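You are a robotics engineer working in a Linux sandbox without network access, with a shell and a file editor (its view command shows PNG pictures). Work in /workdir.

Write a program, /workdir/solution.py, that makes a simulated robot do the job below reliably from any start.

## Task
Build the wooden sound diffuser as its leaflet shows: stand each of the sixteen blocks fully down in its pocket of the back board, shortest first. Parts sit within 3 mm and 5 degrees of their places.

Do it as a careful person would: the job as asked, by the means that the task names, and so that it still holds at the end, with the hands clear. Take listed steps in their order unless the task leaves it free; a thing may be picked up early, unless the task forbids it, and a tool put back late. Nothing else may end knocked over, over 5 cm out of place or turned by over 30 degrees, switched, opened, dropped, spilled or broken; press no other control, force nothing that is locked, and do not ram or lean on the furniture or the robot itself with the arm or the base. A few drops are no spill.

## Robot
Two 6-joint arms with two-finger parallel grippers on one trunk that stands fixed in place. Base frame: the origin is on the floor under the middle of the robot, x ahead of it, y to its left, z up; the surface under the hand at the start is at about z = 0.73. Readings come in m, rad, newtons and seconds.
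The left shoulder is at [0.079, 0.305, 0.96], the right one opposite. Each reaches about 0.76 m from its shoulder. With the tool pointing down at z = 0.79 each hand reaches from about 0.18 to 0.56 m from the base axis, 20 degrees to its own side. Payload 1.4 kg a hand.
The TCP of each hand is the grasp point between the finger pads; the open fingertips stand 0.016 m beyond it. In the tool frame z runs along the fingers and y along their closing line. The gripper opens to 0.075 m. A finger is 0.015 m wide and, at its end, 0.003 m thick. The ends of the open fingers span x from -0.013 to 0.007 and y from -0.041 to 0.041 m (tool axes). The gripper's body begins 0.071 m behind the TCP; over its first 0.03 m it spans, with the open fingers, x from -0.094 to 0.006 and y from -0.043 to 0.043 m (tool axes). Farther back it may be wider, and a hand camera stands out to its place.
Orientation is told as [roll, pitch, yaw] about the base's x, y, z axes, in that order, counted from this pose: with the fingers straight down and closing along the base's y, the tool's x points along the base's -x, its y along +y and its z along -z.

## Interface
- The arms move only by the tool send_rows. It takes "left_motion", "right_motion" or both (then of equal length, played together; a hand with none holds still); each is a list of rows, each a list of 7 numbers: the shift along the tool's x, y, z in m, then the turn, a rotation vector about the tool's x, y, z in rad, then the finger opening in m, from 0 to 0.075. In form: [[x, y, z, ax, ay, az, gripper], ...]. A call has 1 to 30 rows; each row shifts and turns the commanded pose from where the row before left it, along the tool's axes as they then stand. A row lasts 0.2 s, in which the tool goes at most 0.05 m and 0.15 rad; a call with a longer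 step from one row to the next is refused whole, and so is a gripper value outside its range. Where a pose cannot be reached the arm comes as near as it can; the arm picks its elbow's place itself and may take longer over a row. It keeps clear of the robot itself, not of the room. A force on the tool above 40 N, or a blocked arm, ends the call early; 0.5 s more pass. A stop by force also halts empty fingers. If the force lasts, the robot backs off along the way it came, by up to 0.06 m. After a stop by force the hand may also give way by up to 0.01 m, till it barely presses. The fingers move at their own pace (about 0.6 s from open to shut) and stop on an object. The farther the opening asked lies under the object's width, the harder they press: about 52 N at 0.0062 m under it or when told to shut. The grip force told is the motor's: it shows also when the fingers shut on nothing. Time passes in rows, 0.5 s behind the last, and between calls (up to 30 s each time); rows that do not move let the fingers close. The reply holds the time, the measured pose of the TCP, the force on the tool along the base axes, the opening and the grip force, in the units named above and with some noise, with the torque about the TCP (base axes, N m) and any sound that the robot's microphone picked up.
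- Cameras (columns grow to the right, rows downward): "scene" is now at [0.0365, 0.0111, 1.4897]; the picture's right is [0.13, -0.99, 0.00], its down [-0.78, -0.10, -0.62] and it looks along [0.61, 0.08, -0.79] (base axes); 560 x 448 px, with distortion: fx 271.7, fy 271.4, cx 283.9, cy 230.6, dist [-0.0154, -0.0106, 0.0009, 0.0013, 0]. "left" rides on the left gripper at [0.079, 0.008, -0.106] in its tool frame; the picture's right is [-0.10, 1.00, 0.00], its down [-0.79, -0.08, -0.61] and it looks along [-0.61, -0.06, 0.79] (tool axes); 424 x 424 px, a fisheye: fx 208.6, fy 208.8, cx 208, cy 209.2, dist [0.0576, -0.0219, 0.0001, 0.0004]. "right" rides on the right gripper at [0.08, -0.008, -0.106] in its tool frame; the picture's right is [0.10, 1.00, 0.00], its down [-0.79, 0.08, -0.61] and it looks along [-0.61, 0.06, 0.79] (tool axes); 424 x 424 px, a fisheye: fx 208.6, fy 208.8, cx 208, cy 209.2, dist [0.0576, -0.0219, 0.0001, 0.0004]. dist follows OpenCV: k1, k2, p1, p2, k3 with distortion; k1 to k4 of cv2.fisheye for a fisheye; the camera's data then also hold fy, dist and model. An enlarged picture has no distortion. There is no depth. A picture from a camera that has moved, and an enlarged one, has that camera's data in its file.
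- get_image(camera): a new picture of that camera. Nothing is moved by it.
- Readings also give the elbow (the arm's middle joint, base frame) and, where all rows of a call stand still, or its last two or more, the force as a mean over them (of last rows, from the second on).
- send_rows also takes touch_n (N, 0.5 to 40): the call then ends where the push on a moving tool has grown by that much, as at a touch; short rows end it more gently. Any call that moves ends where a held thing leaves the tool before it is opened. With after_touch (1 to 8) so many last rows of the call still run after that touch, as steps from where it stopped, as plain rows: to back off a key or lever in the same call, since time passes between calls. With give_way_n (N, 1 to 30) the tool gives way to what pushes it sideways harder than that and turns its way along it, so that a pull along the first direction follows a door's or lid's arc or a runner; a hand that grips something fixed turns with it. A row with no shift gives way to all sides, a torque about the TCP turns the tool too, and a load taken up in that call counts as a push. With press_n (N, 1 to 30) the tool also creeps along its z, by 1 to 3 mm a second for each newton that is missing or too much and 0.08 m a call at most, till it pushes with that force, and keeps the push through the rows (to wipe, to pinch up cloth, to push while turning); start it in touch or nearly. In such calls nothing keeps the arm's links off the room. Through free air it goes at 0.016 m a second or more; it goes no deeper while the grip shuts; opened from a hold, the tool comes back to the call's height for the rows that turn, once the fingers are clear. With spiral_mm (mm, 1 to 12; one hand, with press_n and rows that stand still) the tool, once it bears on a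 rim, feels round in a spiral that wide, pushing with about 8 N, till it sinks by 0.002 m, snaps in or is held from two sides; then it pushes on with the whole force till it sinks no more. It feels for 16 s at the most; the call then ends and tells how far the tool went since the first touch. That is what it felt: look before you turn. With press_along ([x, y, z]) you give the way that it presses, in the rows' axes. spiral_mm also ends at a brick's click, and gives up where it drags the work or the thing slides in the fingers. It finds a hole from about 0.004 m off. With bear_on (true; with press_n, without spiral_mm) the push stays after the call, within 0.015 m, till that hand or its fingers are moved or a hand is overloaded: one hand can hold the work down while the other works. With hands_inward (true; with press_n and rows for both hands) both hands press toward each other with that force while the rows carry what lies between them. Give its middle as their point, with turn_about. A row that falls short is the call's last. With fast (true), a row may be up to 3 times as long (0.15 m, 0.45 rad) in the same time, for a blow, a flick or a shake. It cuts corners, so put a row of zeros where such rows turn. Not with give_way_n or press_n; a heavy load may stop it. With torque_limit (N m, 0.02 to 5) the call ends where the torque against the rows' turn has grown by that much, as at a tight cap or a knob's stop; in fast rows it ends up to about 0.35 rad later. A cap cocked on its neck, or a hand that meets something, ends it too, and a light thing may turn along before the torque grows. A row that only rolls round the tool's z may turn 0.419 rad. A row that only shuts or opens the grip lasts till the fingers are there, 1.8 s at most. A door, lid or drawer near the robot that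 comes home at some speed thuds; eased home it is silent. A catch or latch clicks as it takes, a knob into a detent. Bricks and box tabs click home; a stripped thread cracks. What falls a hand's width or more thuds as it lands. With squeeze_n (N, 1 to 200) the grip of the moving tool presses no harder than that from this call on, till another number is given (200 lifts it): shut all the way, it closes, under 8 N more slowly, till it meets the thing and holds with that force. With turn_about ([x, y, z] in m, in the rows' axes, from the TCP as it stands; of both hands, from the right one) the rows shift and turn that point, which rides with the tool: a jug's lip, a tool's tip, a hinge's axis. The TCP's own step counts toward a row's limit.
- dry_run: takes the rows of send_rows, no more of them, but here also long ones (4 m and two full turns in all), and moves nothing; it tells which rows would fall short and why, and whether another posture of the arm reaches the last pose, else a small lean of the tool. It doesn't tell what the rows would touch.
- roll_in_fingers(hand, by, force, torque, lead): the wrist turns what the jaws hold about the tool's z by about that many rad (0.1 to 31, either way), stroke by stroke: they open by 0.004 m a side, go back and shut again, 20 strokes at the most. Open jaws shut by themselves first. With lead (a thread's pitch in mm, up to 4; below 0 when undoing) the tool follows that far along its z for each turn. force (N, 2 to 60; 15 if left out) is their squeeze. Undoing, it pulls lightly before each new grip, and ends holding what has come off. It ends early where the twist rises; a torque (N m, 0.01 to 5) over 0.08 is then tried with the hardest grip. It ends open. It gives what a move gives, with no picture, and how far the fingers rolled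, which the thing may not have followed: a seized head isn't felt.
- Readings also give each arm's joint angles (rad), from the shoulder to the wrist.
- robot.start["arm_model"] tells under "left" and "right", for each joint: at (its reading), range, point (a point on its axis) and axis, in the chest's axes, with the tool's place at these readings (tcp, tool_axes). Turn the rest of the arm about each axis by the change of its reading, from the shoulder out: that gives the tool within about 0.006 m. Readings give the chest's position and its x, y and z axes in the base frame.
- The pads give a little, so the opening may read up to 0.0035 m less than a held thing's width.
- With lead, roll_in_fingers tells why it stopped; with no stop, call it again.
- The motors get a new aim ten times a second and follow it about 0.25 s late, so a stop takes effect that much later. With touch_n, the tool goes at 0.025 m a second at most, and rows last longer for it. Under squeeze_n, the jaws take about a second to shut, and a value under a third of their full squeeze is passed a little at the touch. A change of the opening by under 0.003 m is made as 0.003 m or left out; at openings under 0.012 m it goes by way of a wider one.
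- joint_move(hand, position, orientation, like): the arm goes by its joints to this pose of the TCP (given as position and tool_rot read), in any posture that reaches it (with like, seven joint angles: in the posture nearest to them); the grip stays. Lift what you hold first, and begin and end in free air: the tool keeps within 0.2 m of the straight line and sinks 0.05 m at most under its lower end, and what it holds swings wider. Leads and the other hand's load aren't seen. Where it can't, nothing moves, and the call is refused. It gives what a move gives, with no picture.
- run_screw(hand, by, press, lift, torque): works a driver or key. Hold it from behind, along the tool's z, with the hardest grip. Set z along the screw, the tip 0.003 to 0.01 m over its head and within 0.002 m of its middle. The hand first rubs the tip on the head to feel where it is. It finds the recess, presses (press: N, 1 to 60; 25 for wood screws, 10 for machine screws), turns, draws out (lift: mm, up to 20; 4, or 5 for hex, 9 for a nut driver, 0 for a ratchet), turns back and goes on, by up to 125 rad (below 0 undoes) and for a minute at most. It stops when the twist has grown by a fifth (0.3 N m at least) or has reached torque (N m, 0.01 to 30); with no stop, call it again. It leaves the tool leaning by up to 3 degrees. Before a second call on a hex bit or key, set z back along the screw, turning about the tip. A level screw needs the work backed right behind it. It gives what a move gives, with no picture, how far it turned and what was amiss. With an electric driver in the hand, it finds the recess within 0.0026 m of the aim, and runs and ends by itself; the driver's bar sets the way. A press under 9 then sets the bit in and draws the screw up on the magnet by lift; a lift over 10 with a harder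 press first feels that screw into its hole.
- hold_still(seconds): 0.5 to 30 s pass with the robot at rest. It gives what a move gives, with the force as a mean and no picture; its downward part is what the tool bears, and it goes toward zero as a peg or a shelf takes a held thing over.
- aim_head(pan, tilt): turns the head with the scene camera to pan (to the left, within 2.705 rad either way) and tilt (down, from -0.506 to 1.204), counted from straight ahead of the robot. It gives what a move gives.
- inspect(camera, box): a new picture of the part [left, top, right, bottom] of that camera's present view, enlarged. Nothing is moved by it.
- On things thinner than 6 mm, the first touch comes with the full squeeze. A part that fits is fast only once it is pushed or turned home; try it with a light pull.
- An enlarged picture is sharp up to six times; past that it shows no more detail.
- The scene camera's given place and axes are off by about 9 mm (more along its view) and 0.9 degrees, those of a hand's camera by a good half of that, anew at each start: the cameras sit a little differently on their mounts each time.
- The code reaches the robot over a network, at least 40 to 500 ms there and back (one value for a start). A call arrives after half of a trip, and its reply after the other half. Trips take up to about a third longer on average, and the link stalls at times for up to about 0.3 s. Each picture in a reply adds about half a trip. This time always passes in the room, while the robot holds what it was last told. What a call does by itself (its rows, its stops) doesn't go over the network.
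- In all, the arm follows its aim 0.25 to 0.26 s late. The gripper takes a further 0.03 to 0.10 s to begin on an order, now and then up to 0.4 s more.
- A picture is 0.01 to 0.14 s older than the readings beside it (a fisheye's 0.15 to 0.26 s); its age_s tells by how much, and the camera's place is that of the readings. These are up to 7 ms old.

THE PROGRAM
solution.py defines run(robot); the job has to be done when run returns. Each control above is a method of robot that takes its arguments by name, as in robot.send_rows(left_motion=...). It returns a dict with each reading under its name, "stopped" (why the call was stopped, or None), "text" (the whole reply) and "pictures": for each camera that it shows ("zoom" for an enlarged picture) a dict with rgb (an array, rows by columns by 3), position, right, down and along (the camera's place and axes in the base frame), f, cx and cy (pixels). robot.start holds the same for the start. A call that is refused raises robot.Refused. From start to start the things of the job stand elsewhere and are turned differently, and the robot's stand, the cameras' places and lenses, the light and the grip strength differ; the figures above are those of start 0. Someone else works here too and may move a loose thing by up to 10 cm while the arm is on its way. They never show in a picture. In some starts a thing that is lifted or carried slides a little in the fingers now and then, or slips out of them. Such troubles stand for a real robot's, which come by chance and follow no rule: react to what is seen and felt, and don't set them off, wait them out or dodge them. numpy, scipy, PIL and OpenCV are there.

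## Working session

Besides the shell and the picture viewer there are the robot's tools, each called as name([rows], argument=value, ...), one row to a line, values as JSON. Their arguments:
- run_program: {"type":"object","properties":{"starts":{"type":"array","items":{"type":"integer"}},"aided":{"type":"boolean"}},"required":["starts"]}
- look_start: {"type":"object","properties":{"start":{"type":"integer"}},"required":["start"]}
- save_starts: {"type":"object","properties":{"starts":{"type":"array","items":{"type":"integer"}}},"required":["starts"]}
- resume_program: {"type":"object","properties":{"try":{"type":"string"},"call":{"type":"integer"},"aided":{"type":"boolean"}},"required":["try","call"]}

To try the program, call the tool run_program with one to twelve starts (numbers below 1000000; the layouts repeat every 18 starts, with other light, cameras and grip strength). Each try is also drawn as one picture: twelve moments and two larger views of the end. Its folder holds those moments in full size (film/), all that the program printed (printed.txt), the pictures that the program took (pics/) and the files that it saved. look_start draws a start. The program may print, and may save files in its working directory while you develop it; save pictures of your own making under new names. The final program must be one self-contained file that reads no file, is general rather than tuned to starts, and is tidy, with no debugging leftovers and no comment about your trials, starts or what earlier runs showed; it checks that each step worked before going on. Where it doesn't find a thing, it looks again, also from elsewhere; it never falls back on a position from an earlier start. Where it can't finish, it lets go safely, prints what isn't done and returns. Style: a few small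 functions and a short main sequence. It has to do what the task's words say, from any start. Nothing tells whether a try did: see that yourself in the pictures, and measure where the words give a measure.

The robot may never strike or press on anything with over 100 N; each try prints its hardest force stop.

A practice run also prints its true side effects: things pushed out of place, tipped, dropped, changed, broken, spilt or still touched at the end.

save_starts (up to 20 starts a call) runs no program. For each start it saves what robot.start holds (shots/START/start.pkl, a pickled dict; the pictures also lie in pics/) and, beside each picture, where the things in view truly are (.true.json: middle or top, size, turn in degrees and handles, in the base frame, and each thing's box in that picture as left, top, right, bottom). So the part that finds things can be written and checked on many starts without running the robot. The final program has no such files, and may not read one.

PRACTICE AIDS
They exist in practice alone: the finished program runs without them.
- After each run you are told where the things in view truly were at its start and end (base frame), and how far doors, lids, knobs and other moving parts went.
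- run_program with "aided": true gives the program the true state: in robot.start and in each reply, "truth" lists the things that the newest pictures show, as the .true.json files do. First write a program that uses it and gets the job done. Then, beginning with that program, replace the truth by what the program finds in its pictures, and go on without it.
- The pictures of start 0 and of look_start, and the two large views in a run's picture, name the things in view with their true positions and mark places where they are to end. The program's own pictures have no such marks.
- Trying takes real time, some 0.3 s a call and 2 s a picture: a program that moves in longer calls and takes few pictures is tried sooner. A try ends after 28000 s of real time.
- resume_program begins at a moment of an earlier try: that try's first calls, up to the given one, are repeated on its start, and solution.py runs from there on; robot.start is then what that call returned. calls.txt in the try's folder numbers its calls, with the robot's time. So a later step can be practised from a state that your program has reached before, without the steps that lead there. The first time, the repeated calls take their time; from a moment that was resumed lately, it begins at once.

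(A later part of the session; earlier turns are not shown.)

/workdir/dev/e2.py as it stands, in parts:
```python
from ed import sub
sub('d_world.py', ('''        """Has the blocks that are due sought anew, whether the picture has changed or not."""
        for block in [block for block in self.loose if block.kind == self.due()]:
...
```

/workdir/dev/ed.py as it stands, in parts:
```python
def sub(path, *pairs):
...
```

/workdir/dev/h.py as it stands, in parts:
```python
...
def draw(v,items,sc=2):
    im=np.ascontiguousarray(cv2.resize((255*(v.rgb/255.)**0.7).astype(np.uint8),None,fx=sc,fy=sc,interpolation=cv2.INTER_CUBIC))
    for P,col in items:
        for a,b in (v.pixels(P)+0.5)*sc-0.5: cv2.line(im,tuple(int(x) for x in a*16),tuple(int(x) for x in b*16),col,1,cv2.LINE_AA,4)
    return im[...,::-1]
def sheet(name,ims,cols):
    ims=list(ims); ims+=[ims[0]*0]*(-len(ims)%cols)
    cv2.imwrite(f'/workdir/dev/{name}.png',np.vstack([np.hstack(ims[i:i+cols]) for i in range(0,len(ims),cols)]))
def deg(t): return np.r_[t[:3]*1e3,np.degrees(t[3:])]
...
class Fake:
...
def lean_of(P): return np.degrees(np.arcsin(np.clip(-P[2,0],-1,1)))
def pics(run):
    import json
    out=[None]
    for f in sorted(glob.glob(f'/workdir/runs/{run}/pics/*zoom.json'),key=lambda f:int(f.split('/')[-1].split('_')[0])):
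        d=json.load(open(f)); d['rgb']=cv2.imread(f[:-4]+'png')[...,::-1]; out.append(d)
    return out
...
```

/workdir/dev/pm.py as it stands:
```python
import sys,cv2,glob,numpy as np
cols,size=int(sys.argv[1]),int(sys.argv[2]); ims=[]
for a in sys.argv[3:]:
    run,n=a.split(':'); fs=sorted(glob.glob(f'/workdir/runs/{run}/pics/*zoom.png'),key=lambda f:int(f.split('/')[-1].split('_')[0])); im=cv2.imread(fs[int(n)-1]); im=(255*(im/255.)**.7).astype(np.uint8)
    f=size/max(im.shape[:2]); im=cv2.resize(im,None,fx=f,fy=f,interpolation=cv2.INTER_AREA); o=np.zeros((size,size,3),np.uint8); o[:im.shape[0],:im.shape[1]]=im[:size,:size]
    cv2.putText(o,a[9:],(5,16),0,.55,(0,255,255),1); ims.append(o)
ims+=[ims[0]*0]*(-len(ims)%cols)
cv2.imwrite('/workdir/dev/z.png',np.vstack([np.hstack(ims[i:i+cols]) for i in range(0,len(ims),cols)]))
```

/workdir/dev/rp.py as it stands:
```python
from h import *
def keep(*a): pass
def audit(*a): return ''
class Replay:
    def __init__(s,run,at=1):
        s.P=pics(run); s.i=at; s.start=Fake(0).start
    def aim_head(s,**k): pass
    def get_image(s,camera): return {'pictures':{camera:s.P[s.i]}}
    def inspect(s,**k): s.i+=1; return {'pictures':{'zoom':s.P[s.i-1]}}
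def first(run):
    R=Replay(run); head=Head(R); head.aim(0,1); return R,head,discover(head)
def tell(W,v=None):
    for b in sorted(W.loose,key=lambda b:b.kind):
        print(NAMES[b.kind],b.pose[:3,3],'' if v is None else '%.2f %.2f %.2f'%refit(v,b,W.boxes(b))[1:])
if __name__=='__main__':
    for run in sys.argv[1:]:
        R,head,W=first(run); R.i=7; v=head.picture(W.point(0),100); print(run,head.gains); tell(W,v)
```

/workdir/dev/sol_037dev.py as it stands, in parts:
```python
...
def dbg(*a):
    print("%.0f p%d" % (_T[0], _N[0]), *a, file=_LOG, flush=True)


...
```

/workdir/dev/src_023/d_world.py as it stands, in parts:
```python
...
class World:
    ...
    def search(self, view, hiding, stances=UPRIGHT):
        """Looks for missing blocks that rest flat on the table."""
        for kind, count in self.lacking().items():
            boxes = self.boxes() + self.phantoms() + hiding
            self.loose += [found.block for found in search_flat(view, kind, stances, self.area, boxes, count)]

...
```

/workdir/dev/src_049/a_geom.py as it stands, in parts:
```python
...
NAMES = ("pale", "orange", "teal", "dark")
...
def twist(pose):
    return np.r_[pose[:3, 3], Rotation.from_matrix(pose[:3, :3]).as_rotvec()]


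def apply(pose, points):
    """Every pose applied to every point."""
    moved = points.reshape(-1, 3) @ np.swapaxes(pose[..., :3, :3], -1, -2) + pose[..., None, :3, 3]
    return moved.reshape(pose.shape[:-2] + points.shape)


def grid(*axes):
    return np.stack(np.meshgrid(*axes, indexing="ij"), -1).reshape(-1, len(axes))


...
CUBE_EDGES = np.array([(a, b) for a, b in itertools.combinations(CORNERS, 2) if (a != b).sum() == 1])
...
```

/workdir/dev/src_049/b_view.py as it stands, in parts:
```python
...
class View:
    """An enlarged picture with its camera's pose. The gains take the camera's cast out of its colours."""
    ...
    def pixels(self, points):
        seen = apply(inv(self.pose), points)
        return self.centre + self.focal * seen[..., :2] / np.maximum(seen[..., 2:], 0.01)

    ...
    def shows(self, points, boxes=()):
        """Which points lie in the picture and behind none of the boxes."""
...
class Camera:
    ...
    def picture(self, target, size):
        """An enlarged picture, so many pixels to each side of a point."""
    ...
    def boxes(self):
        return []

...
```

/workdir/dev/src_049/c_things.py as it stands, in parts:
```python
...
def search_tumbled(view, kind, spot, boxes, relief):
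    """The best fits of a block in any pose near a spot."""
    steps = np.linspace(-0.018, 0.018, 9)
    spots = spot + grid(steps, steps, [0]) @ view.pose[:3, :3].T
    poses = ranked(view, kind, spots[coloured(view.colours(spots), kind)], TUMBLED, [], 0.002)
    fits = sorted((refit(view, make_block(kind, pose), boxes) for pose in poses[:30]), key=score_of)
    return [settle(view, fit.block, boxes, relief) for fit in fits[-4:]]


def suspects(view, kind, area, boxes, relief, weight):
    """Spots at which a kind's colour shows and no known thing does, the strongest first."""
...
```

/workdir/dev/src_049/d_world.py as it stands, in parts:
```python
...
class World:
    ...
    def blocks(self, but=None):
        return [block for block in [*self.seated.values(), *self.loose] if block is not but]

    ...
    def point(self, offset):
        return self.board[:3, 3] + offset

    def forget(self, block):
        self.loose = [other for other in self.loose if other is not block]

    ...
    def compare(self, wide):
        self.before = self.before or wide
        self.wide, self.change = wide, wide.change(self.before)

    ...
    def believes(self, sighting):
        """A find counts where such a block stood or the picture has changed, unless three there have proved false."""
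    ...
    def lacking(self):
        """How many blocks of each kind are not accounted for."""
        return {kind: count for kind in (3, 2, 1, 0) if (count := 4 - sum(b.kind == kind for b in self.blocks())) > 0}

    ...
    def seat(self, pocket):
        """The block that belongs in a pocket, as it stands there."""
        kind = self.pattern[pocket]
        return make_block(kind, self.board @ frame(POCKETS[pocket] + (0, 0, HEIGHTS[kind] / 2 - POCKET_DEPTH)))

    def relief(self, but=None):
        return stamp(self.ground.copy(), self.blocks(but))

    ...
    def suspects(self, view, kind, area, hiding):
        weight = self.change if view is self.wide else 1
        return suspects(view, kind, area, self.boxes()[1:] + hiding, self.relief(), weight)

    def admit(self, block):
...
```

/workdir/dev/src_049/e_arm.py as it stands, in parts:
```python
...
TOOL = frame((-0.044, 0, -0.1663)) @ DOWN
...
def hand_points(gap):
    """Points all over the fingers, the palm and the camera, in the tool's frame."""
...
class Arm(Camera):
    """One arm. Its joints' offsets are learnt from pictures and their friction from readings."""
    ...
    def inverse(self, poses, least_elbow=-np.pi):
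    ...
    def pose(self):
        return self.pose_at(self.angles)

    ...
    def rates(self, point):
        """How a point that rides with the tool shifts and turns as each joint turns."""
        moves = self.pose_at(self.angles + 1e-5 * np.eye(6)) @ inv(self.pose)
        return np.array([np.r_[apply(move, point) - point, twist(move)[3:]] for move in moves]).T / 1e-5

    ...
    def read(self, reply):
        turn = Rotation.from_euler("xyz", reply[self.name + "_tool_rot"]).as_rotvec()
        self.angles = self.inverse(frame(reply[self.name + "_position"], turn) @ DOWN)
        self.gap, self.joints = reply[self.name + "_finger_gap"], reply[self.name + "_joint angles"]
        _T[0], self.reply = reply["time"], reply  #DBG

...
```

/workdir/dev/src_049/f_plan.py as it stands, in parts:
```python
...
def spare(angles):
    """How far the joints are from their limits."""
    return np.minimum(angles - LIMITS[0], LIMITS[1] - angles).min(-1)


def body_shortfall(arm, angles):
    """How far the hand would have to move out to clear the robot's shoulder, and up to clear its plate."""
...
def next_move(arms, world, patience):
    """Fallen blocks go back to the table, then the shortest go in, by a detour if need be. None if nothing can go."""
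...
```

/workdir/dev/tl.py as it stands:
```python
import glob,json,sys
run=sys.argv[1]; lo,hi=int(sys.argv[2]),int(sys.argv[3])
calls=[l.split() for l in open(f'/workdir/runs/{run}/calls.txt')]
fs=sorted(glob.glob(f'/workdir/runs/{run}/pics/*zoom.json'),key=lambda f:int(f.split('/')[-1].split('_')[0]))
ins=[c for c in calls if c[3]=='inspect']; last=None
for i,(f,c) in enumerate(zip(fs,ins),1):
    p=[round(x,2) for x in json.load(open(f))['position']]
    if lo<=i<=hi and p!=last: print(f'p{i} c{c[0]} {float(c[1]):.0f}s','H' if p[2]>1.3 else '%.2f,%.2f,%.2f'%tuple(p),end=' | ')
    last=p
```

View /workdir/dev/z.png

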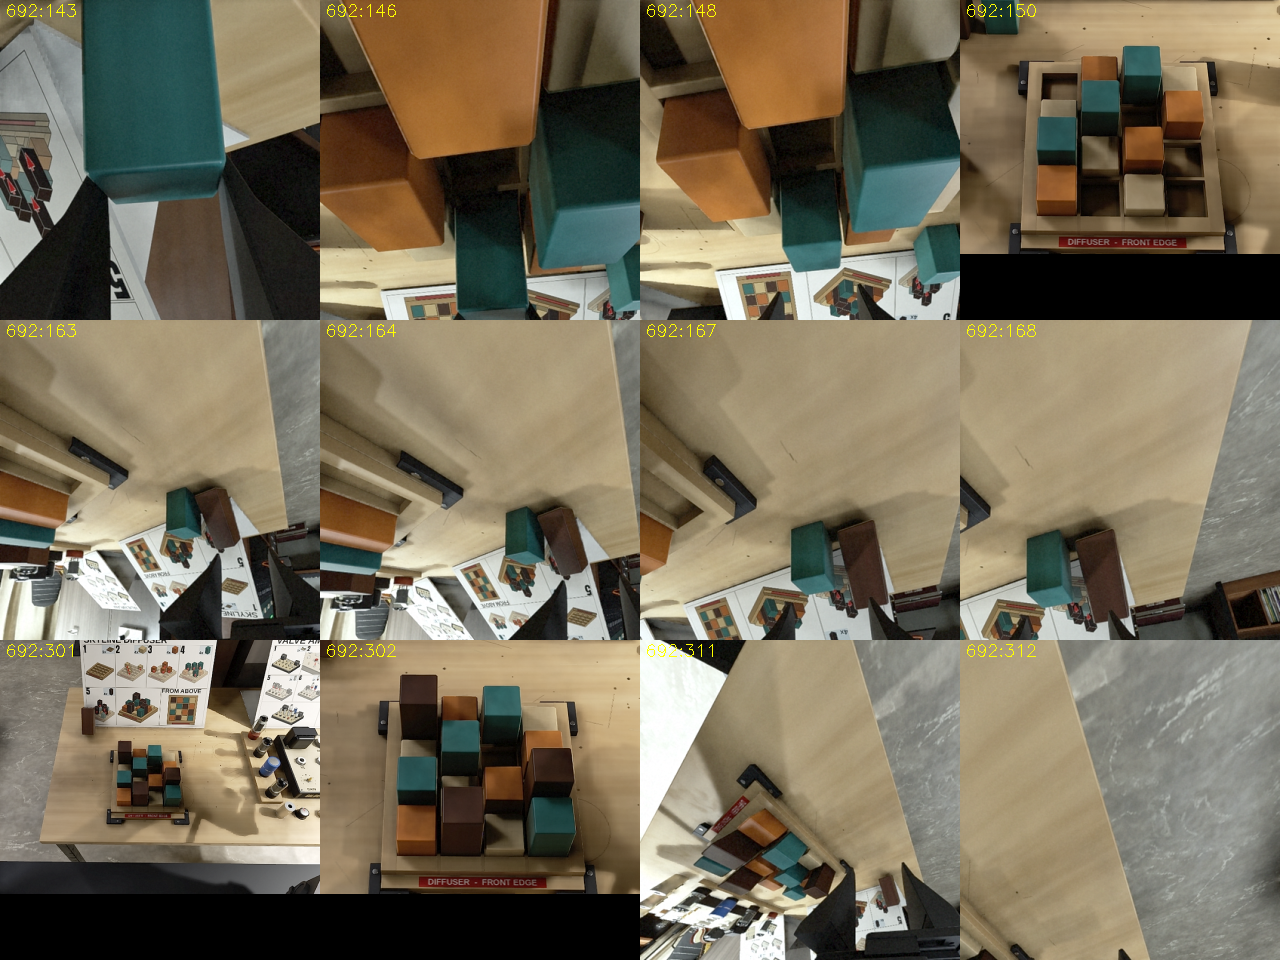

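```bash
cd /workdir/dev; cat e652.py | head -30; cat ../src/b_view.py
```

```text
from h import *
W,arms=true_world(4)
def B(k,x,y,yaw,ly=False): 
    b=make_block(k,frame((x,y,0))@yawed(np.radians(yaw))@(frame(turn=(np.pi/2,0,0)) if ly else np.eye(4))); return on_table(b)
W.loose=[B(1,.354,.113,0,True),B(2,.477,-.085,156),B(2,.504,-.301,82),B(2,.324,-.285,0),B(2,.477,.094,132),B(3,.291,-.206,120),B(3,.387,.185,-88),B(3,.234,.143,-19),B(3,.411,-.264,1)]
for p in range(16):
    if W.pattern[p]==0 or W.pattern[p]==1 and p!=10: W.seated[p]=W.seat(p)
if __name__=='__main__':
    print(W.board[:3,3],W.vacant(1),W.seat(W.vacant(1)[0]).pose[:3,3])
    b=W.loose[0]
    print([p[0][:2,3].round(3).tolist() for p in free_places(W,b,UPRIGHT[::3])])
    print([p[0][:2,3].round(3).tolist() for p in free_places(W,b,LYING[::3])])
    for i in range(5):
        t=time.time(); m=next_move(arms,W,False); print(NAMES[m.block.kind],m.arm.name,'%.1f'%m.cost,m.block.pose[:2,3],'->',m.goal[:2,3],m.goal[:3,2],m.pocket,'%.0fs'%(time.time()-t))
        if m.pocket is not None: break
        W=imagined(W,m)


# ---------------------------------------------------------------- pictures

class View:
    """An enlarged picture with its camera's pose. The gains take the camera's cast out of its colours."""

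    def __init__(self, picture, gains=1):
        rgb = cv2.GaussianBlur(picture["rgb"].astype(np.float32), (0, 0), 0.7)
        root = np.sqrt(rgb + 10)
        self.rgb, self.tone = rgb * np.float32(gains), 3 * root - 2 * root.mean(2, keepdims=True)
        self.focal, self.centre = picture["f"], np.array((picture["cx"], picture["cy"]))
        axes = Rotation.from_matrix(np.column_stack([picture[key] for key in ("right", "down", "along")]))
        self.pose = frame(picture["position"], axes.as_rotvec())

    def pixels(self, points):
        seen = apply(inv(self.pose), points)
        return self.centre + self.focal * seen[..., :2] / np.maximum(seen[..., 2:], 0.01)

    def sample(self, image, pixels):
        spots = pixels.reshape(-1, 2).astype(np.float32)
        padded = np.resize(spots, (len(spots) // 512 + 1, 512, 2))
        values = cv2.remap(image, padded, None, cv2.INTER_LINEAR, borderMode=cv2.BORDER_CONSTANT)
        return values.reshape(-1, *image.shape[2:])[:len(spots)].reshape(pixels.shape[:-1] + image.shape[2:])

    def colours(self, points):
        return self.sample(self.rgb, self.pixels(points))

    def blank(self, image, boxes):
        """Clears the image where these boxes show."""
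        for box in boxes:
            corners = apply(box.pose, CORNERS * (box.half + 0.002))
            if apply(inv(self.pose), corners)[:, 2].min() > 0.01:
                cv2.fillConvexPoly(image, cv2.convexHull(self.pixels(corners).clip(-9999, 9999).astype(np.int32)), 0)
        return image

    def shows(self, points, boxes=()):
        """Which points lie in the picture and behind none of the boxes."""
        pixels = self.pixels(points)
        shown = ((pixels > 3) & (pixels < np.array(self.rgb.shape[1::-1]) - 4)).all(-1)
        for box in boxes:
            back = inv(box.pose)
            eye = apply(back, self.pose[:3, 3])
            ray = apply(back, points) - eye + 1e-9
            one, other = (-box.half - eye) / ray, (box.half - eye) / ray
            enters, leaves = np.minimum(one, other).max(-1), np.maximum(one, other).min(-1)
            shown &= (enters > leaves) | (enters > 1) | (leaves < 0)
        return shown

    def scale(self, point):
        """Pixels to a metre at that point."""
        return self.focal / norm(point - self.pose[:3, 3])

    def change(self, before):
        """How much each part of a fixed camera's picture has changed, from 0 to 1."""
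        change = self.tone - before.tone
        change -= cv2.GaussianBlur(change, (0, 0), 0.035 * self.focal)
        change = norm(change, axis=2) / 3
        return np.clip(change - np.median(change), 0, 1)

    def scan(self, edges, poses, blur, weights=1.0, boxes=()):
        """How well the picture's edges run along the model's, for each of many poses."""
        gx, gy = (cv2.Sobel(self.tone, -1, *order, scale=0.125) for order in ((1, 0), (0, 1)))
        field = np.dstack([(gx * gx - gy * gy).sum(2), (2 * gx * gy).sum(2)])
        field /= (gx * gx + gy * gy).sum(2, keepdims=True) + 0.15
        field = cv2.GaussianBlur(self.blank(field, boxes), (0, 0), blur * self.scale(poses[:, :3, 3].mean(0)))
        scores = []
        for part in np.array_split(poses, len(poses) * len(edges) // 200000 + 1):
            ends = self.pixels(apply(part, edges))
            along = (ends[:, :, 1] - ends[:, :, 0]) @ (1, 1j) + 1e-6
            scores.append(-(self.sample(field, ends.mean(2)) @ (1, 1j) * along.conj() / along).real)
        return (np.concatenate(scores) * weights).mean(1)

    def measure(self, edges, signs, reach):
        """The normal of each piece of edge, the nearest edge in the picture and its strength."""
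        ends = self.pixels(edges)
        along = ends[:, 1] - ends[:, 0]
        normal = along[:, ::-1] * (-1, 1) / (norm(along, axis=1, keepdims=True) + 1e-9)
        steps = np.arange(-int(reach) - 3, int(reach) + 4)
        line = ends[:, None, 0] + np.linspace(0, 1, 7)[:, None] * along[:, None]
        profile = self.sample(self.tone, line[:, :, None] + steps[:, None] * normal[:, None, None]).mean(1)
        slope = profile[:, 2:] - profile[:, :-2]
        strength = norm(slope, axis=2) * np.where(slope.sum(2) * signs[:, None] >= 0, 1, 0.1)
        before, middle, after, steps = strength[:, :-2], strength[:, 1:-1], strength[:, 2:], steps[2:-2]
        merit = ((middle >= before) & (middle > after)) * np.minimum(middle, 1.5 + 0.2 * middle)
        best = np.arange(len(edges)), (merit * np.exp(-1.4 * (steps / reach) ** 2)).argmax(1)
        bend = np.minimum(before + after - 2 * middle, -1e-6)
        offset = steps[best[1]] + np.clip(0.5 * (before - after) / bend, -0.5, 0.5)[best]
        return normal, ends.mean(1) + offset[:, None] * normal, merit[best]

    def fit(self, edges, pose, slack, reach, signs=0):
        """Draws the model's edges onto the picture's. Gives its pose and which of the pieces agree."""
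        if not len(edges):
            return pose, np.zeros(0, bool)
        guess, middles, prior = pose, edges.mean(1), np.diag(1 / np.square(slack))
        for span in np.geomspace(max(reach * self.scale(apply(pose, middles.mean(0))), 2), 2, 5):
            normal, target, strength = self.measure(apply(pose, edges), signs + np.zeros(len(edges)), span)
            for _ in range(3):
                to_camera = inv(self.pose) @ pose
                seen = apply(to_camera, middles)
                miss = ((target - self.pixels(apply(pose, middles))) * normal).sum(1)
                rate = np.c_[normal, -(normal * seen[:, :2]).sum(1) / seen[:, 2]] * self.focal / seen[:, 2:]
                rate = rate @ to_camera[:3, :3]
                rate = np.c_[rate, np.cross(middles, rate)]
                weight = np.minimum(strength, 1) ** 2 / ((span / 4) ** 2 + miss ** 2 / 2)
                step = np.linalg.solve(rate.T * weight @ rate + prior,
                                       rate.T @ (weight * miss) + prior @ twist(inv(pose) @ guess))
                pose = pose @ frame(step[:3], step[3:])
        return pose, (abs(miss) < 0.8 + 0.0003 * self.focal / seen[:, 2]) & (strength > 0.35)

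    def locate(self, edges, poses, slack, reach, signs=0, boxes=()):
        """The pose in which a model fits best, from a coarse set of poses, and its share of agreeing edges."""
        fits = []
        for pose in poses[np.argsort(-self.scan(edges, poses, reach / 3))[:6]]:
            shown = self.shows(apply(pose, edges), boxes).all(1)
            pose, agree = self.fit(edges[shown], pose, slack, reach, (signs + np.zeros(len(edges)))[shown])
            fits.append((pose, agree.sum() / max(len(agree), len(edges) / 2)))
        return max(fits, key=lambda fit: fit[1])

    def register(self, edges, signs, centre, spread):
        """Corrects the camera's pose by edges whose place is known, if the picture bears them out."""
        if len(edges) < 12:
            return False
        shifts = np.linspace(-spread, spread, 2 * int(spread / 0.003) + 1)
        poses = frame(centre + grid(shifts, shifts, (-spread / 2, 0, spread / 2)))
        pose, score = self.locate(edges - centre, poses, np.repeat((0.004, 0.012), 3), min(spread, 0.006), signs)
        self.score = score  #DBG
        if score > 0.4:
            self.pose = frame(centre) @ inv(pose) @ self.pose
        return score > 0.4


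class Camera:
    """A camera whose pose is known as its eye."""

    def __init__(self, robot, name):
        self.robot, self.name, self.lens, self.gains = robot, name, robot.start["pictures"][name], 1

    def picture(self, target, size):
        """An enlarged picture, so many pixels to each side of a point."""
        x, y, z = apply(inv(self.eye), np.array(target))
        spread = 1 / z if self.name == "scene" else np.arctan2(np.hypot(x, y), z) / np.hypot(x, y)
        middle = (self.lens["cx"], self.lens["cy"]) + self.lens["f"] * spread * np.array((x, y))
        full = np.array(self.lens["rgb"].shape[1::-1])
        half = size * full / full[0]
        middle = np.clip(middle, half, full - half)
        reply = self.robot.inspect(camera=self.name, box=[int(edge) for edge in np.r_[middle - half, middle + half]])
        keep(self.name, reply)  #DBG
        view = View(reply["pictures"]["zoom"], self.gains)
        view.pose = self.eye
        view.n = _N[0]  #DBG
        return view

    def boxes(self):
        return []

    def close_up(self, target):
        return self.picture(target, np.clip(0.11 * self.lens["f"] / norm(target - self.eye[:3, 3]), 48, 150))


class Head(Camera):
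    def __init__(self, robot):
        super().__init__(robot, "scene")
        self.eye = None

    def aim(self, pan, tilt):
        self.robot.aim_head(pan=pan, tilt=tilt)
        self.eye = View(self.robot.get_image(camera="scene")["pictures"]["scene"]).pose


def placings(xs, ys, z, yaws):
    return (frame(grid(xs, ys, [z]))[:, None] @ yawed(yaws)).reshape(-1, 4, 4)
```

```bash
cd /workdir/dev; cat > e692.py <<'EOF'
from rp import *
R,head,W=first('049_start692')
print(W.board[:3,3],deg(twist(W.leaflet.pose)),W.area)
R.i=149; w0=head.picture(W.point(0),150); W.before=w0
for p in range(16):
    if W.pattern[p]<2 or W.pattern[p]==2 and p!=15: W.seated[p]=W.seat(p)
W.loose=[b for b in W.loose if b.kind==3 or b.kind==2 and norm(b.pose[:2,3]-(.602,.093))<.03]
W.earlier=W.blocks(); W.counted=True; W.upset=True
W.forget(min(W.loose,key=lambda b:norm(b.pose[:2,3]-(.596,.152))))
R.i=153; W.compare(head.picture(W.point(0),150)); print(W.lacking())
def tl(fs):
    for f in fs: print('  ',f.block.pose[:3,3],f.block.pose[:3,2],'%.2f %.2f %.2f'%f[1:],bool(W.believes(f)))
if __name__=='__main__':
    print('suspects',[s.round(3).tolist() for s in W.suspects(W.wide,3,W.area,[])])
    ims=[]
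    spot=next(W.suspects(W.wide,3,W.area,[]))
    for n in (154,155,156,157):
        R.i=n; v=head.picture(spot,50); px=v.pixels(spot); print(n,px)
        if v.shows(spot):
            fs=search_tumbled(v,3,spot,W.boxes(),W.relief()); tl(fs)
            ims.append(cv2.resize(draw(v,[(apply(f.block.pose,CUBE_EDGES*f.block.half),(255,255,0)) for f in fs[-1:]]+[(apply(W.leaflet.pose,CUBE_EDGES*W.leaflet.half),(0,255,0))],1),(560,448)))
    sheet('z',ims,2)
EOF
python e692.py
```

```text
[ 0.42  -0.054  0.758] [716.266 -53.99  866.319  -0.054 -59.119  -0.111] [[ 0.17   0.781]
 [-0.496  0.336]]
{3: np.int64(1)}
suspects [[0.606, 0.14, 0.75], [0.626, 0.168, 0.75], [0.578, 0.112, 0.759]]
154 [-0.042 19.527]
155 [284.61  225.385]
   [0.608 0.139 0.784] [-0.829 -0.182  0.528] 0.39 0.88 0.39 False
   [0.608 0.132 0.752] [-0.467  0.105  0.878] 0.50 0.84 0.50 False
   [0.571 0.114 0.791] [-0.263 -0.947  0.185] 0.22 0.88 0.29 False
   [0.571 0.117 0.791] [-0.351 -0.887  0.301] 0.42 1.00 0.56 False
156 [325.379 251.958]
   [0.605 0.139 0.778] [-0.877 -0.17   0.45 ] 0.46 1.00 0.46 False
   [0.603 0.14  0.781] [-0.172 -0.147  0.974] 0.33 1.00 0.33 False
   [0.604 0.14  0.779] [-0.169 -0.148  0.974] 0.38 1.00 0.38 False
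   [0.609 0.139 0.784] [-0.828 -0.183  0.53 ] 0.42 0.88 0.42 False
157 [238.33  208.121]
   [0.604 0.14  0.779] [-0.154 -0.145  0.977] 0.36 1.00 0.36 False
   [0.602 0.131 0.76 ] [-0.477  0.095  0.874] 0.50 0.84 0.50 False
   [0.603 0.131 0.758] [-0.477  0.094  0.874] 0.50 0.84 0.50 False
   [0.608 0.139 0.784] [-0.822 -0.182  0.54 ] 0.39 0.88 0.39 False
```

View /workdir/dev/z.png

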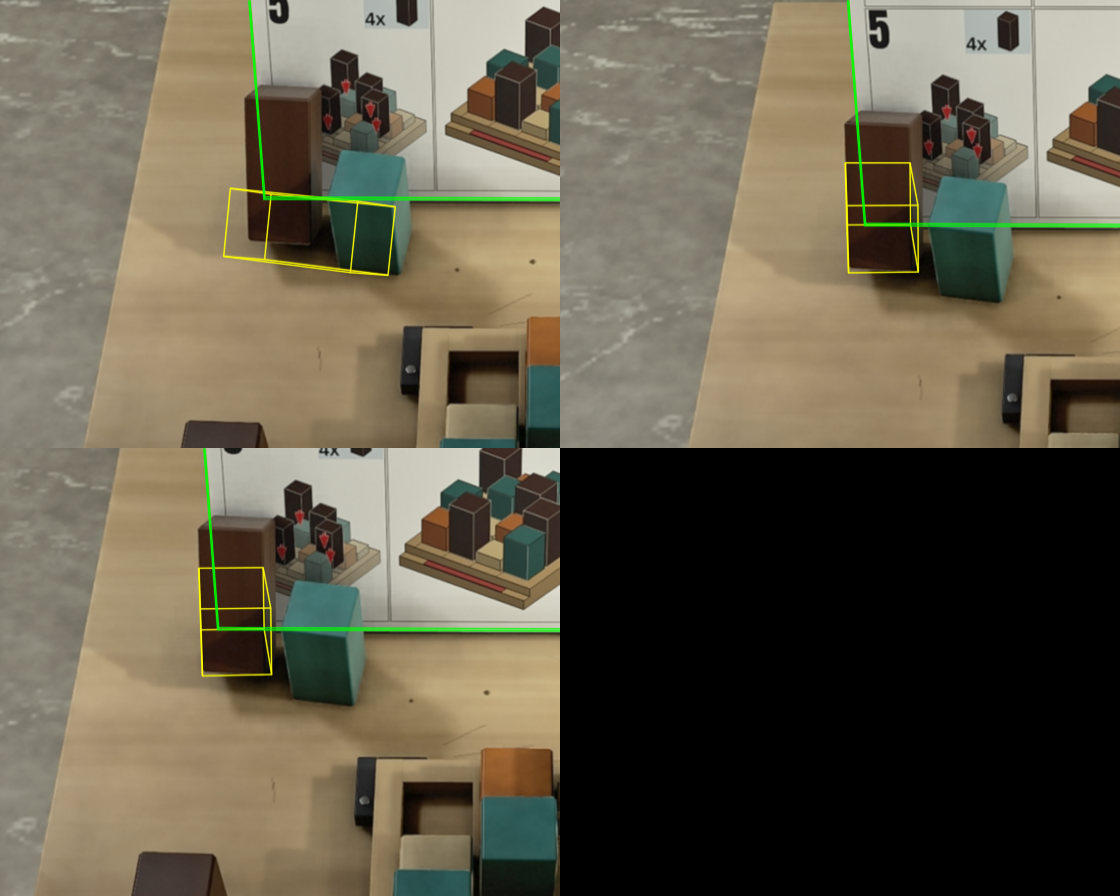

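```bash
cd /workdir/dev; cat > e3.py <<'EOF'
from ed import sub
sub('c_things.py', ('''    steps = np.linspace(-0.018, 0.018, 9)
    spots = spot + grid(steps, steps, [0]) @ view.pose[:3, :3].T
''','''    steps = 0.0045 * np.arange(-4 - kind, 5 + kind)
    spots = spot + grid(steps, steps, [0]) @ view.pose[:3, :3].T
'''))
sub('d_world.py', ('''        weight = self.change if view is self.wide else 1
        return suspects(view, kind, area, self.boxes()[1:] + hiding, self.relief(), weight)
''','''        """Where a missing block may be. Only a change in the picture tells one from the leaflet's drawings."""
        weight, drawings = (self.change, []) if view is self.wide else (1, [self.leaflet])
        return suspects(view, kind, area, drawings + self.boxes()[2:] + hiding, self.relief(), weight)
'''))
EOF
python e3.py; cat >> e692.py <<'EOF'
    R.i=156; v=head.picture(spot,50); t=time.time(); f=max(search_tumbled(v,3,spot,W.boxes(),W.relief()),key=score_of); print(time.time()-t); b=f.block
    pickle.dump((b.pose,),open('b692.pkl','wb'))
    arms=[Arm(Fake(8),n) for n in ('left','right')]
    W.loose.append(b); m=next_move(arms,W,True); print(m and (NAMES[m.block.kind],m.cost,m.arm.name,m.goal[:3,3],m.pocket,lean_of(m.block.pose@m.grasp)))
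EOF
python e692.py
```

```text
[ 0.42  -0.054  0.758] [716.266 -53.99  866.319  -0.054 -59.119  -0.111] [[ 0.17   0.781]
 [-0.496  0.336]]
{3: np.int64(1)}
suspects [[0.658, 0.136, 0.793], [0.642, 0.136, 0.767], [0.618, 0.14, 0.75], [0.666, 0.168, 0.761], [0.654, 0.108, 0.787], [0.718, 0.176, 0.75], [0.67, 0.116, 0.813], [0.634, 0.168, 0.751]]
154 [  4.204 -76.574]
155 [289.441 116.051]
   [0.634 0.139 0.777] [ 0.572 -0.033  0.82 ] 0.90 1.00 0.90 True
   [0.633 0.139 0.778] [ 0.572 -0.034  0.82 ] 0.85 1.00 0.85 True
   [0.633 0.139 0.779] [ 0.61  -0.031  0.792] 0.92 1.00 0.92 True
   [0.633 0.139 0.779] [ 0.61  -0.031  0.792] 0.85 1.00 0.85 True
156 [330.253 141.639]
   [0.633 0.139 0.778] [ 0.572 -0.039  0.819] 0.82 1.00 0.82 True
   [0.634 0.139 0.777] [ 0.573 -0.038  0.819] 0.82 1.00 0.82 True
   [0.633 0.139 0.779] [ 0.611 -0.03   0.791] 0.87 1.00 0.87 True
   [0.633 0.139 0.779] [ 0.611 -0.03   0.791] 0.87 1.00 0.87 True
157 [243.167  98.644]
   [0.632 0.139 0.779] [ 0.574 -0.036  0.818] 0.87 1.00 0.87 True
   [0.633 0.139 0.778] [ 0.574 -0.036  0.818] 0.87 1.00 0.87 True
   [0.633 0.139 0.778] [ 0.574 -0.036  0.818] 0.87 1.00 0.87 True
   [0.633 0.139 0.779] [ 0.611 -0.031  0.791] 0.90 1.00 0.90 True
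0.8985104560852051
('dark', np.float64(3.844783372145627), 'left', array([0.514, 0.162, 0.75 ]), None, np.float64(50.254770171997954))
```

View /workdir/dev/z.png

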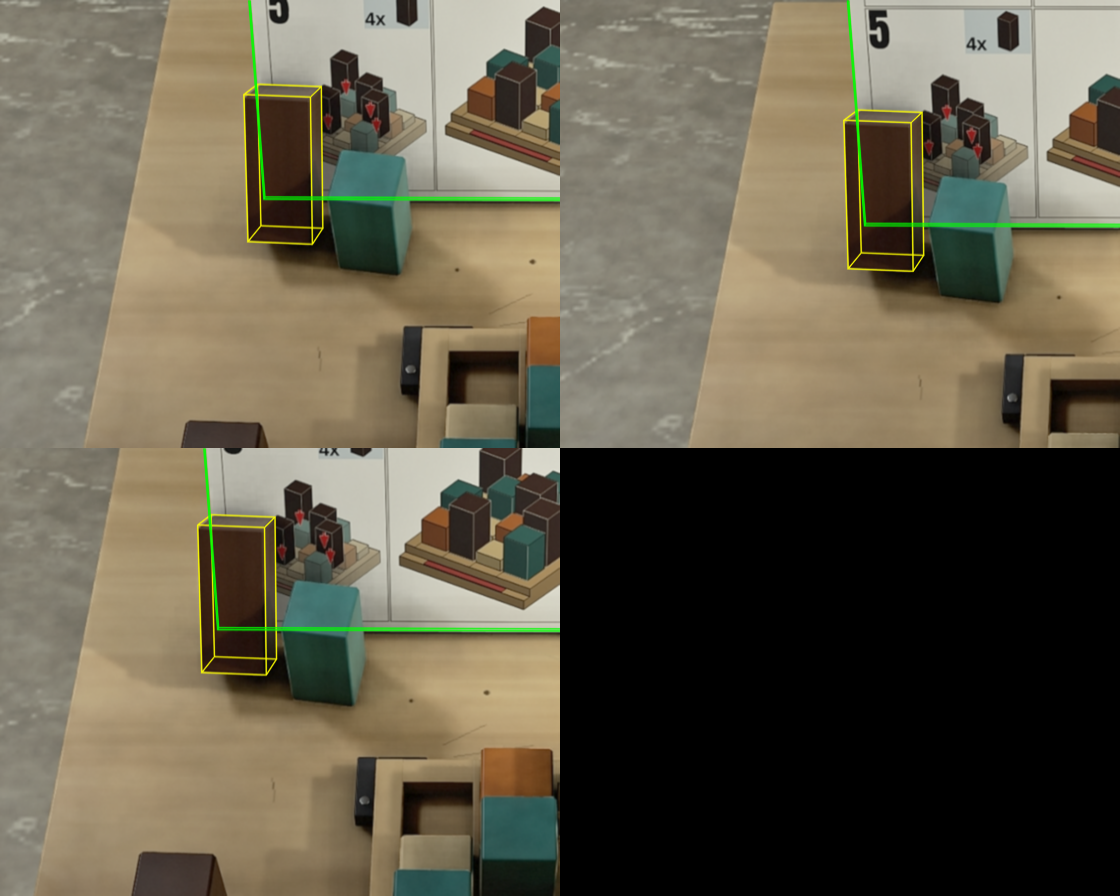

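```bash
cd /workdir/dev; awk '{c[NR]=$4; t[NR]=$2} END{for(i=1;i<NR;i++) if(c[i]=="joint_move" && c[i+1]!="inspect") print i,t[i-2],t[i-1],t[i],c[i-2],c[i-1],c[i+1]}' ../runs/049_start690/calls.txt; python tl.py 049_start690 1 110
```

```text
18 30.3 35.0 35.8 inspect send_rows send_rows
41 61.5 64.8 65.5 inspect send_rows send_rows
55 79.6 83.2 84.0 inspect send_rows send_rows
139 220.2 220.8 221.6 send_rows send_rows send_rows
510 821.9 823.8 824.6 send_rows send_rows send_rows
531 849.8 853.1 853.9 inspect send_rows send_rows
545 867.5 871.0 871.8 inspect send_rows send_rows
p1 c5 6s H | p8 c13 28s 0.22,0.07,0.99 | p9 c15 30s 0.32,0.02,1.01 | p11 c20 39s 0.22,-0.18,0.99 | p12 c22 42s 0.31,-0.13,1.01 | p14 c26 47s H | p16 c29 50s 0.23,0.49,1.15 | p17 c31 52s 0.23,0.36,1.13 | p18 c33 54s 0.23,0.42,1.13 | p19 c35 57s 0.35,0.48,1.09 | p20 c37 60s 0.35,0.36,1.09 | p21 c39 62s 0.35,0.42,1.09 | p22 c43 68s 0.23,-0.48,1.14 | p23 c45 70s 0.22,-0.36,1.13 | p24 c47 72s 0.22,-0.42,1.13 | p25 c49 75s 0.35,-0.48,1.09 | p26 c51 78s 0.34,-0.35,1.08 | p27 c53 80s 0.34,-0.41,1.09 | p28 c57 89s 0.34,0.20,0.95 | p29 c59 92s 0.34,0.20,0.89 | p30 c64 101s 0.34,0.19,0.88 | p31 c67 109s 0.29,0.03,0.90 | p33 c70 111s 0.30,0.03,0.89 | p34 c77 124s 0.30,0.03,0.87 | p35 c81 129s 0.29,0.03,0.90 | p36 c85 136s H | p38 c88 139s 0.29,-0.35,0.95 | p39 c90 143s 0.29,-0.35,0.89 | p40 c94 149s 0.28,-0.35,0.88 | p41 c96 154s 0.44,-0.20,0.93 | p43 c100 159s 0.45,-0.20,0.89 | p44 c106 169s 0.44,-0.19,0.87 | p45 c110 175s 0.44,-0.20,0.91 | p46 c114 182s H | p48 c117 186s 0.34,-0.35,0.91 | p49 c119 190s 0.35,-0.35,0.84 | p50 c123 196s 0.35,-0.35,0.83 | p51 c126 202s 0.31,-0.19,0.85 | p53 c129 204s 0.31,-0.18,0.84 | p54 c142 228s 0.35,0.03,0.82 | p56 c152 246s H | p58 c155 250s 0.26,0.20,0.96 | p59 c157 253s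 0.26,0.20,0.89 | p60 c163 263s 0.26,0.20,0.88 | p61 c166 269s 0.36,0.06,0.93 | p63 c170 273s 0.36,0.06,0.90 | p64 c175 282s 0.36,0.06,0.88 | p65 c179 287s 0.36,0.06,0.91 | p66 c183 295s H | p68 c186 300s 0.32,0.15,0.95 | p69 c188 302s 0.33,0.15,0.93 | p70 c194 312s 0.33,0.15,0.92 | p71 c196 315s 0.22,0.18,0.91 | p73 c206 330s H | p75 c209 334s 0.37,0.18,0.95 | p76 c211 337s 0.37,0.19,0.88 | p77 c216 346s 0.37,0.19,0.87 | p78 c218 353s 0.32,0.03,0.92 | p80 c222 357s 0.32,0.02,0.88 | p81 c227 365s 0.32,0.02,0.87 | p82 c231 371s 0.32,0.03,0.91 | p83 c235 378s H | p85 c238 384s 0.37,-0.30,0.96 | p86 c240 386s 0.37,-0.30,0.89 | p88 c247 401s 0.28,-0.12,0.92 | p90 c251 406s 0.28,-0.11,0.88 | p91 c256 414s 0.28,-0.11,0.86 | p92 c260 419s 0.28,-0.12,0.91 | p93 c264 426s H | p95 c267 430s 0.43,0.04,0.95 | p96 c269 434s 0.43,0.04,0.88 | p98 c275 444s 0.33,-0.02,0.92 | p100 c279 449s 0.33,-0.02,0.89 | p101 c288 465s 0.33,-0.02,0.87 | p102 c292 470s 0.33,-0.02,0.91 | p103 c296 477s H | p105 c299 481s 0.21,-0.10,0.96 | p106 c301 484s 0.21,-0.10,0.89 | p108 c308 502s 0.30,-0.05,0.93 | p110 c312 507s 0.31,-0.06,0.90 | 
```

```bash
cd /workdir/dev; sed -n 126,153p ../runs/049_start690/calls.txt | tr '\n' ';'; R=049_start690; python pm.py 4 320 $R:48 $R:49 $R:50 $R:51 $R:52 $R:53 $R:54 $R:55
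```

```text
126 202.1 s inspect;127 202.4 s inspect;128 204.4 s send_rows;129 204.5 s inspect;130 206.6 s send_rows;131 208.6 s send_rows;132 210.6 s send_rows;133 212.6 s send_rows;134 214.4 s send_rows;135 216.2 s send_rows;136 218.0 s send_rows;137 220.2 s send_rows;138 220.8 s send_rows;139 221.6 s joint_move;140 223.2 s send_rows;141 228.0 s send_rows;142 228.1 s inspect;143 228.3 s inspect;144 229.9 s send_rows;145 232.3 s send_rows;146 233.5 s send_rows;147 235.1 s send_rows;148 237.7 s send_rows;149 239.7 s send_rows;150 245.3 s send_rows;151 246.0 s joint_move;152 246.1 s inspect;153 246.5 s inspect;
```

View /workdir/dev/z.png

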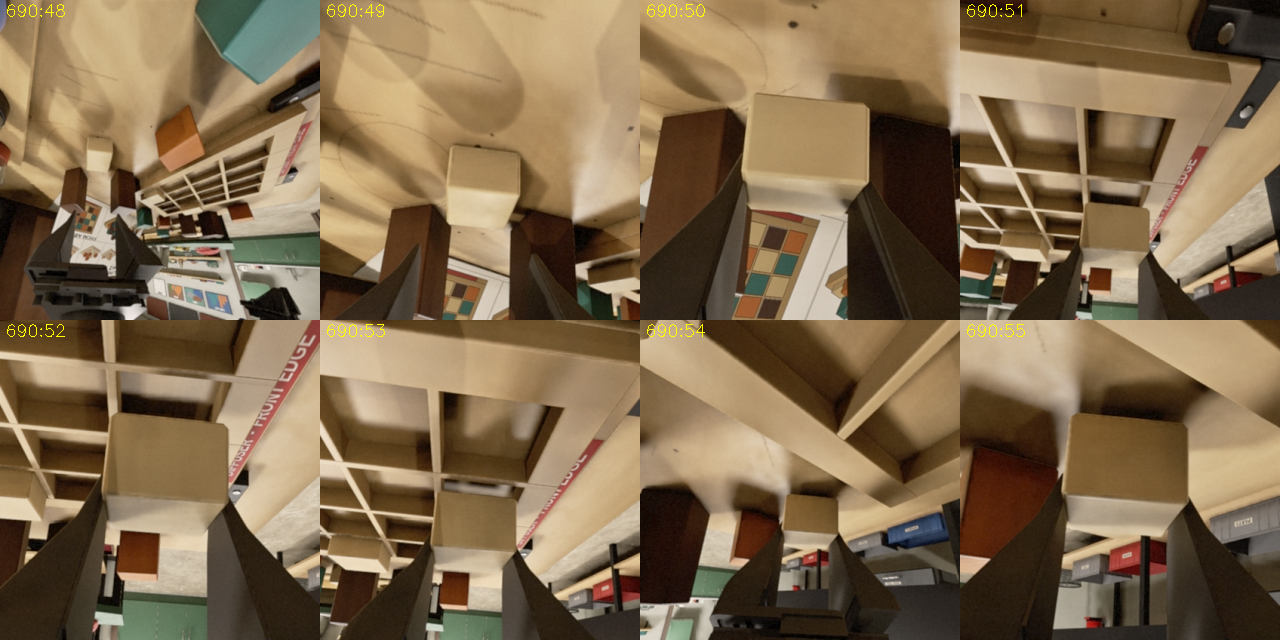

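```bash
cd /workdir/dev; cat > fo.py <<'EOF'
import glob,re,numpy as np
np.set_printoptions(precision=1,suppress=True,linewidth=200)
R=[]
for f in sorted(glob.glob('/workdir/runs/0[34]*/dbg.txt')):
    L=open(f).read().splitlines(); mv=''
    for i,l in enumerate(L):
        if ' MOVE ' in l: mv=l
        m=re.search(r'force \[(.*)\] j2 (\S+)',l)
        if m:
            F=np.array([float(x) for x in m[1].replace(',',' ').split()]); lean=float(re.search(r'lean (\S+)',mv)[1])
            R.append((np.linalg.norm(F),F,float(m[2]),lean,f.split('/')[3],L[i+1].split(None,2)[2][:60],mv.split()[3:6]))
a=np.array([(r[0],r[2],r[3],'RIM' in r[5]) for r in R]); print(len(a),'rim',a[:,3].sum(),np.percentile(a[:,0],(50,90,99,100)),np.percentile(a[a[:,3]>0,0],(50,90,99,100)))
for r in sorted(R,key=lambda r:-r[0])[:14]: print('%.0f'%r[0],*r[1:])
EOF
python fo.py; grep -l "force on the tool" ../runs/0[34]*/printed.txt
```

```text
671 rim 54.0 [ 8.3 11.9 16.6 20.3] [11.8 16.  17.  17.1]
20 [-3.9 -2.6 19.8] 0.57 25.0 035_start408 PUSHED [ 0.8  0.7 -9.8 -0.2  0.9  0.4] ['dark', 'right', '11']
19 [-1.1 -2.6 19.1] 0.61 10.0 033_start184 PUSHED [ -0.5   0.1 -11.7  -0.    0.1  -0. ] ['pale', 'right', '14']
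19 [-3.2 -5.  17.7] 0.86 30.0 042_start575 PUSHED [ -0.3  -0.4 -12.2  -0.2   0.3  -0.1] ['pale', 'right', '14']
17 [-1.6 -3.2 16.7] 0.55 20.0 031_start125 RIM [ 0.7  0.4 -2.5  0.3 -0.1  0.3] ['orange', 'right', '7']
17 [-1.6  1.9 16.8] 0.52 15.0 031_start123 RIM [-1.  -1.  -2.6  0.2  0.4 -0.3] ['teal', 'left', '8']
17 [-1.8 -3.2 16.3] 0.81 25.0 033_start179 PUSHED [ -0.1  -0.  -12.8  -0.   -0.1  -0. ] ['pale', 'right', '14']
17 [-2.8 -1.2 16.4] 0.31 25.0 031_start125 RIM [ 0.8  1.4 -1.5  0.3 -0.2  0.3] ['teal', 'right', '2']
17 [-1.9 -1.8 16.3] 0.56 20.0 035_start431 RIM [-0.  -0.7 -3.4  0.1 -0.2  0.3] ['orange', 'right', '7']
16 [-2.5  2.6 16.1] 0.52 15.0 031_start123 RIM [-0.5 -0.6 -2.4  0.3 -0.1 -0.4] ['teal', 'left', '8']
16 [-3.7 -1.9 15.9] 0.39 20.0 035_start467 PUSHED [ 0.3  0.1 -9.5 -0.2  0.1  0.1] ['pale', 'right', '3']
16 [-2.2  3.  16. ] 0.36 20.0 035_start431 PUSHED [  0.9   0.7 -12.4  -0.8   0.5   0.2] ['pale', 'left', '4']
16 [ 1.   1.  16.2] 0.28 15.0 035_start467 PUSHED [  0.2  -0.4 -10.1  -0.1  -0.1  -0.2] ['dark', 'right', '6']
16 [-2.6 -2.1 15.9] 0.47 15.0 039_start521 RIM [-0.6 -1.  -1.8  0.6  0.4 -0. ] ['orange', 'right', '7']
16 [-2.7 -2.2 15.5] 0.38 20.0 035_start467 PUSHED [ 0.1  0.  -9.5 -0.2  0.2  0.1] ['pale', 'right', '3']
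../runs/033_start177/printed.txt
../runs/035_start467/printed.txt
../runs/049_start690/printed.txt
```

```bash
cd /workdir/dev; cat ../runs/033_start177/printed.txt ../runs/035_start467/printed.txt | cut -c1-160; cat > f690.py <<'EOF'
from h import *
P=pics('049_start690'); A=Arm(Fake(6),'right')
for n in (49,51,53,54):
    T=View(P[n]).pose@inv(A.mount); q=A.inverse(T); A.angles=q; J=A.rates(T[:3,3])
    print(n,T[:3,3],'z axis',T[:3,2],'q',q,'spare %.2f'%spare(q),'sv',np.linalg.svd(J)[1],'N per Nm',np.abs(np.linalg.inv(J.T)[:3]).max(0))
    pts=apply(T,hand_points(.04)); print('   min x',pts[pts[:,0].argmin()],'body',body_shortfall(A,q), 'wrist',(T@inv(TOOL))[:3,3])
EOF
python f690.py; ls ../runs/049_start690/film | tr '\n' ' '
```

```text
Trying anew: stopped in row 1 (right hand): the force on the tool passed its limit at 40 N (the readings are from after the stop); the commanded pose is now the
All sixteen blocks are in their pockets.
Trying anew: stopped in row 2 (right hand): the force on the tool passed its limit at 40 N (the readings are from after the stop); the commanded pose is now the
All sixteen blocks are in their pockets.
49 [ 0.452 -0.271  0.806] z axis [ 0.541  0.288 -0.79 ] q [ 0.013  0.359  0.689 -1.652  0.284  0.56 ] spare 0.79 sv [1.872 1.429 0.992 0.226 0.193 0.163] N per Nm [3.038 3.04  4.455 4.119 1.725 2.605]
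   min x [ 0.298 -0.347  0.851] body (np.float64(-0.20744816099116006), np.float64(-0.7855005969650953)) wrist [ 0.389 -0.296  0.964]
51 [ 0.305 -0.059  0.813] z axis [ 0.072  0.579 -0.812] q [ 0.669  0.229  0.796 -1.498  0.422  0.871] spare 0.68 sv [1.892 1.385 0.983 0.209 0.184 0.152] N per Nm [2.687 3.153 3.581 4.547 1.223 2.622]
   min x [ 0.235 -0.022  0.919] body (np.float64(-0.1978932036221546), np.float64(-0.7918843337015087)) wrist [ 0.289 -0.119  0.973]
53 [ 0.306 -0.053  0.798] z axis [ 0.074  0.594 -0.801] q [ 0.676  0.282  0.817 -1.591  0.43   0.87 ] spare 0.66 sv [1.897 1.387 0.979 0.209 0.183 0.151] N per Nm [2.659 3.42  3.603 4.541 1.256 2.578]
   min x [ 0.235 -0.019  0.904] body (np.float64(-0.20109987064817525), np.float64(-0.7773841581360722)) wrist [ 0.289 -0.116  0.957]
54 [0.282 0.139 0.779] z axis [-0.244  0.524 -0.816] q [ 1.006  0.806 -0.007 -1.164  0.508  1.077] spare 0.69 sv [1.93  1.387 0.984 0.319 0.249 0.122] N per Nm [1.874 2.691 5.013 2.83  0.669 2.003]
   min x [0.205 0.136 0.886] body (np.float64(-0.3693624993965714), np.float64(-0.7587037041820456)) wrist [0.301 0.081 0.94 ]
00_0s.png 01_42s.png 02_75s.png 03_114s.png 04_163s.png 05_228s.png 06_322s.png 07_453s.png 08_628s.png 09_737s.png 10_866s.png 11_1003s.png 
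```

```bash
cd /workdir/dev; ./lg 033_start177 | grep -B12 -A3 "MISHAP" | cut -c1-170; echo; ./lg 035_start467 | grep -B12 -A3 "MISHAP" | cut -c1-170
```

```text
190 p49 margin 0.012 at grasp [2.4 4.9 2.3 -0.6 0.2 0.2]
192 p49 gap 39.2
194 p50 held kept 0.90 [-0.6 -0.8 0.1] slid 1.00 [0.3 -1.4 -2.7] 
194 p50 travel right lifts [0. 0. 6.33 9.79 10.5] tries 1 lack 0.0
199 p51 look right score 0.91 fix [2.2 -1. -0. 0.5 0.4 0.2]
199 p52 held kept 0.95 [0.1 0.1 0.] slid 1.00 [0. 0. 0.8] 
203 p53 look right score 0.93 fix [0.7 -0.9 0.2 0.2 0.2 0.3]
215 p53 trim 5 [0.21 -0.31 -0.44]
217 p53 hover [2.2 3.4 6.9 0.9 -0.5 0.] landed [-0.6 0. -1.3] [-1.3]
220 p53 force [-0.7, -2.7, 12.7] j2 0.27
220 p53 RIM [-0.7 -0.1 -2.3 -0.1 0.2 -0.1]
222 p53 RESET [-0. -0. -0.1 -0. 0. 0.]
222 p53 MISHAP stopped in row 1 (right hand): the force on the tool passed its limit at 40 N (the readings are from after the stop); the commanded pose is now the measure
222 p53 travel right lifts [42.35 40.41 21.41 21.41 0.28] tries 1 lack 0.0
227 p54 look right score 0.80 fix [-3.1 1.2 0.4 -0.5 -0.8 -0.4]
227 p55 held kept 1.00 [0.7 0.2 -0.] slid 1.00 [0.7 -1.5 -5.2] 

185 p50 look right score 0.88 fix [-0.4 -2.9 1. 0.1 0.2 -0.]
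185 p51 held kept 0.77 [0.3 -0.4 -0.] slid 0.91 [-0.5 1.3 -1.9] 
188 p52 look right score 0.94 fix [-0.4 -0. 0.1 -0.1 -0. 0.]
200 p52 trim 5 [0.73 -0.15 -0.9]
206 p52 hover [1. 1.2 2.9 0.5 -0.4 0.1] landed [-0.3 -0.1 -9.2] [2.2, 2.0, -9.2]
209 p52 force [-2.7, -2.2, 15.5] j2 0.38
209 p52 PUSHED [0.1 0. -9.5 -0.2 0.2 0.1]
211 p52 force [-3.7, -1.9, 15.9] j2 0.39
211 p52 PUSHED [0.3 0.1 -9.5 -0.2 0.1 0.1]
211 p53 held kept 0.50 [0.2 0.4 0.] slid 1.00 [2.8 3.1 -1.5] SLID
211 p53 in [-0.3 0. -13.3 -0.1 -1.4 0.1]
214 p53 RESET [0. 0.4 -0.2 -0. -0. 0.]
214 p53 MISHAP stopped in row 2 (right hand): the force on the tool passed its limit at 40 N (the readings are from after the stop); the commanded pose is now the measure
214 p53 travel right lifts [89.44 40.36 0. 0. 0.] tries 1 lack -35.7
222 p53 RESET [0. -0.6 -0.1 -0. -0.1 -0.1]
222 p55 review ['14:0.84/0.69/0.3']
```

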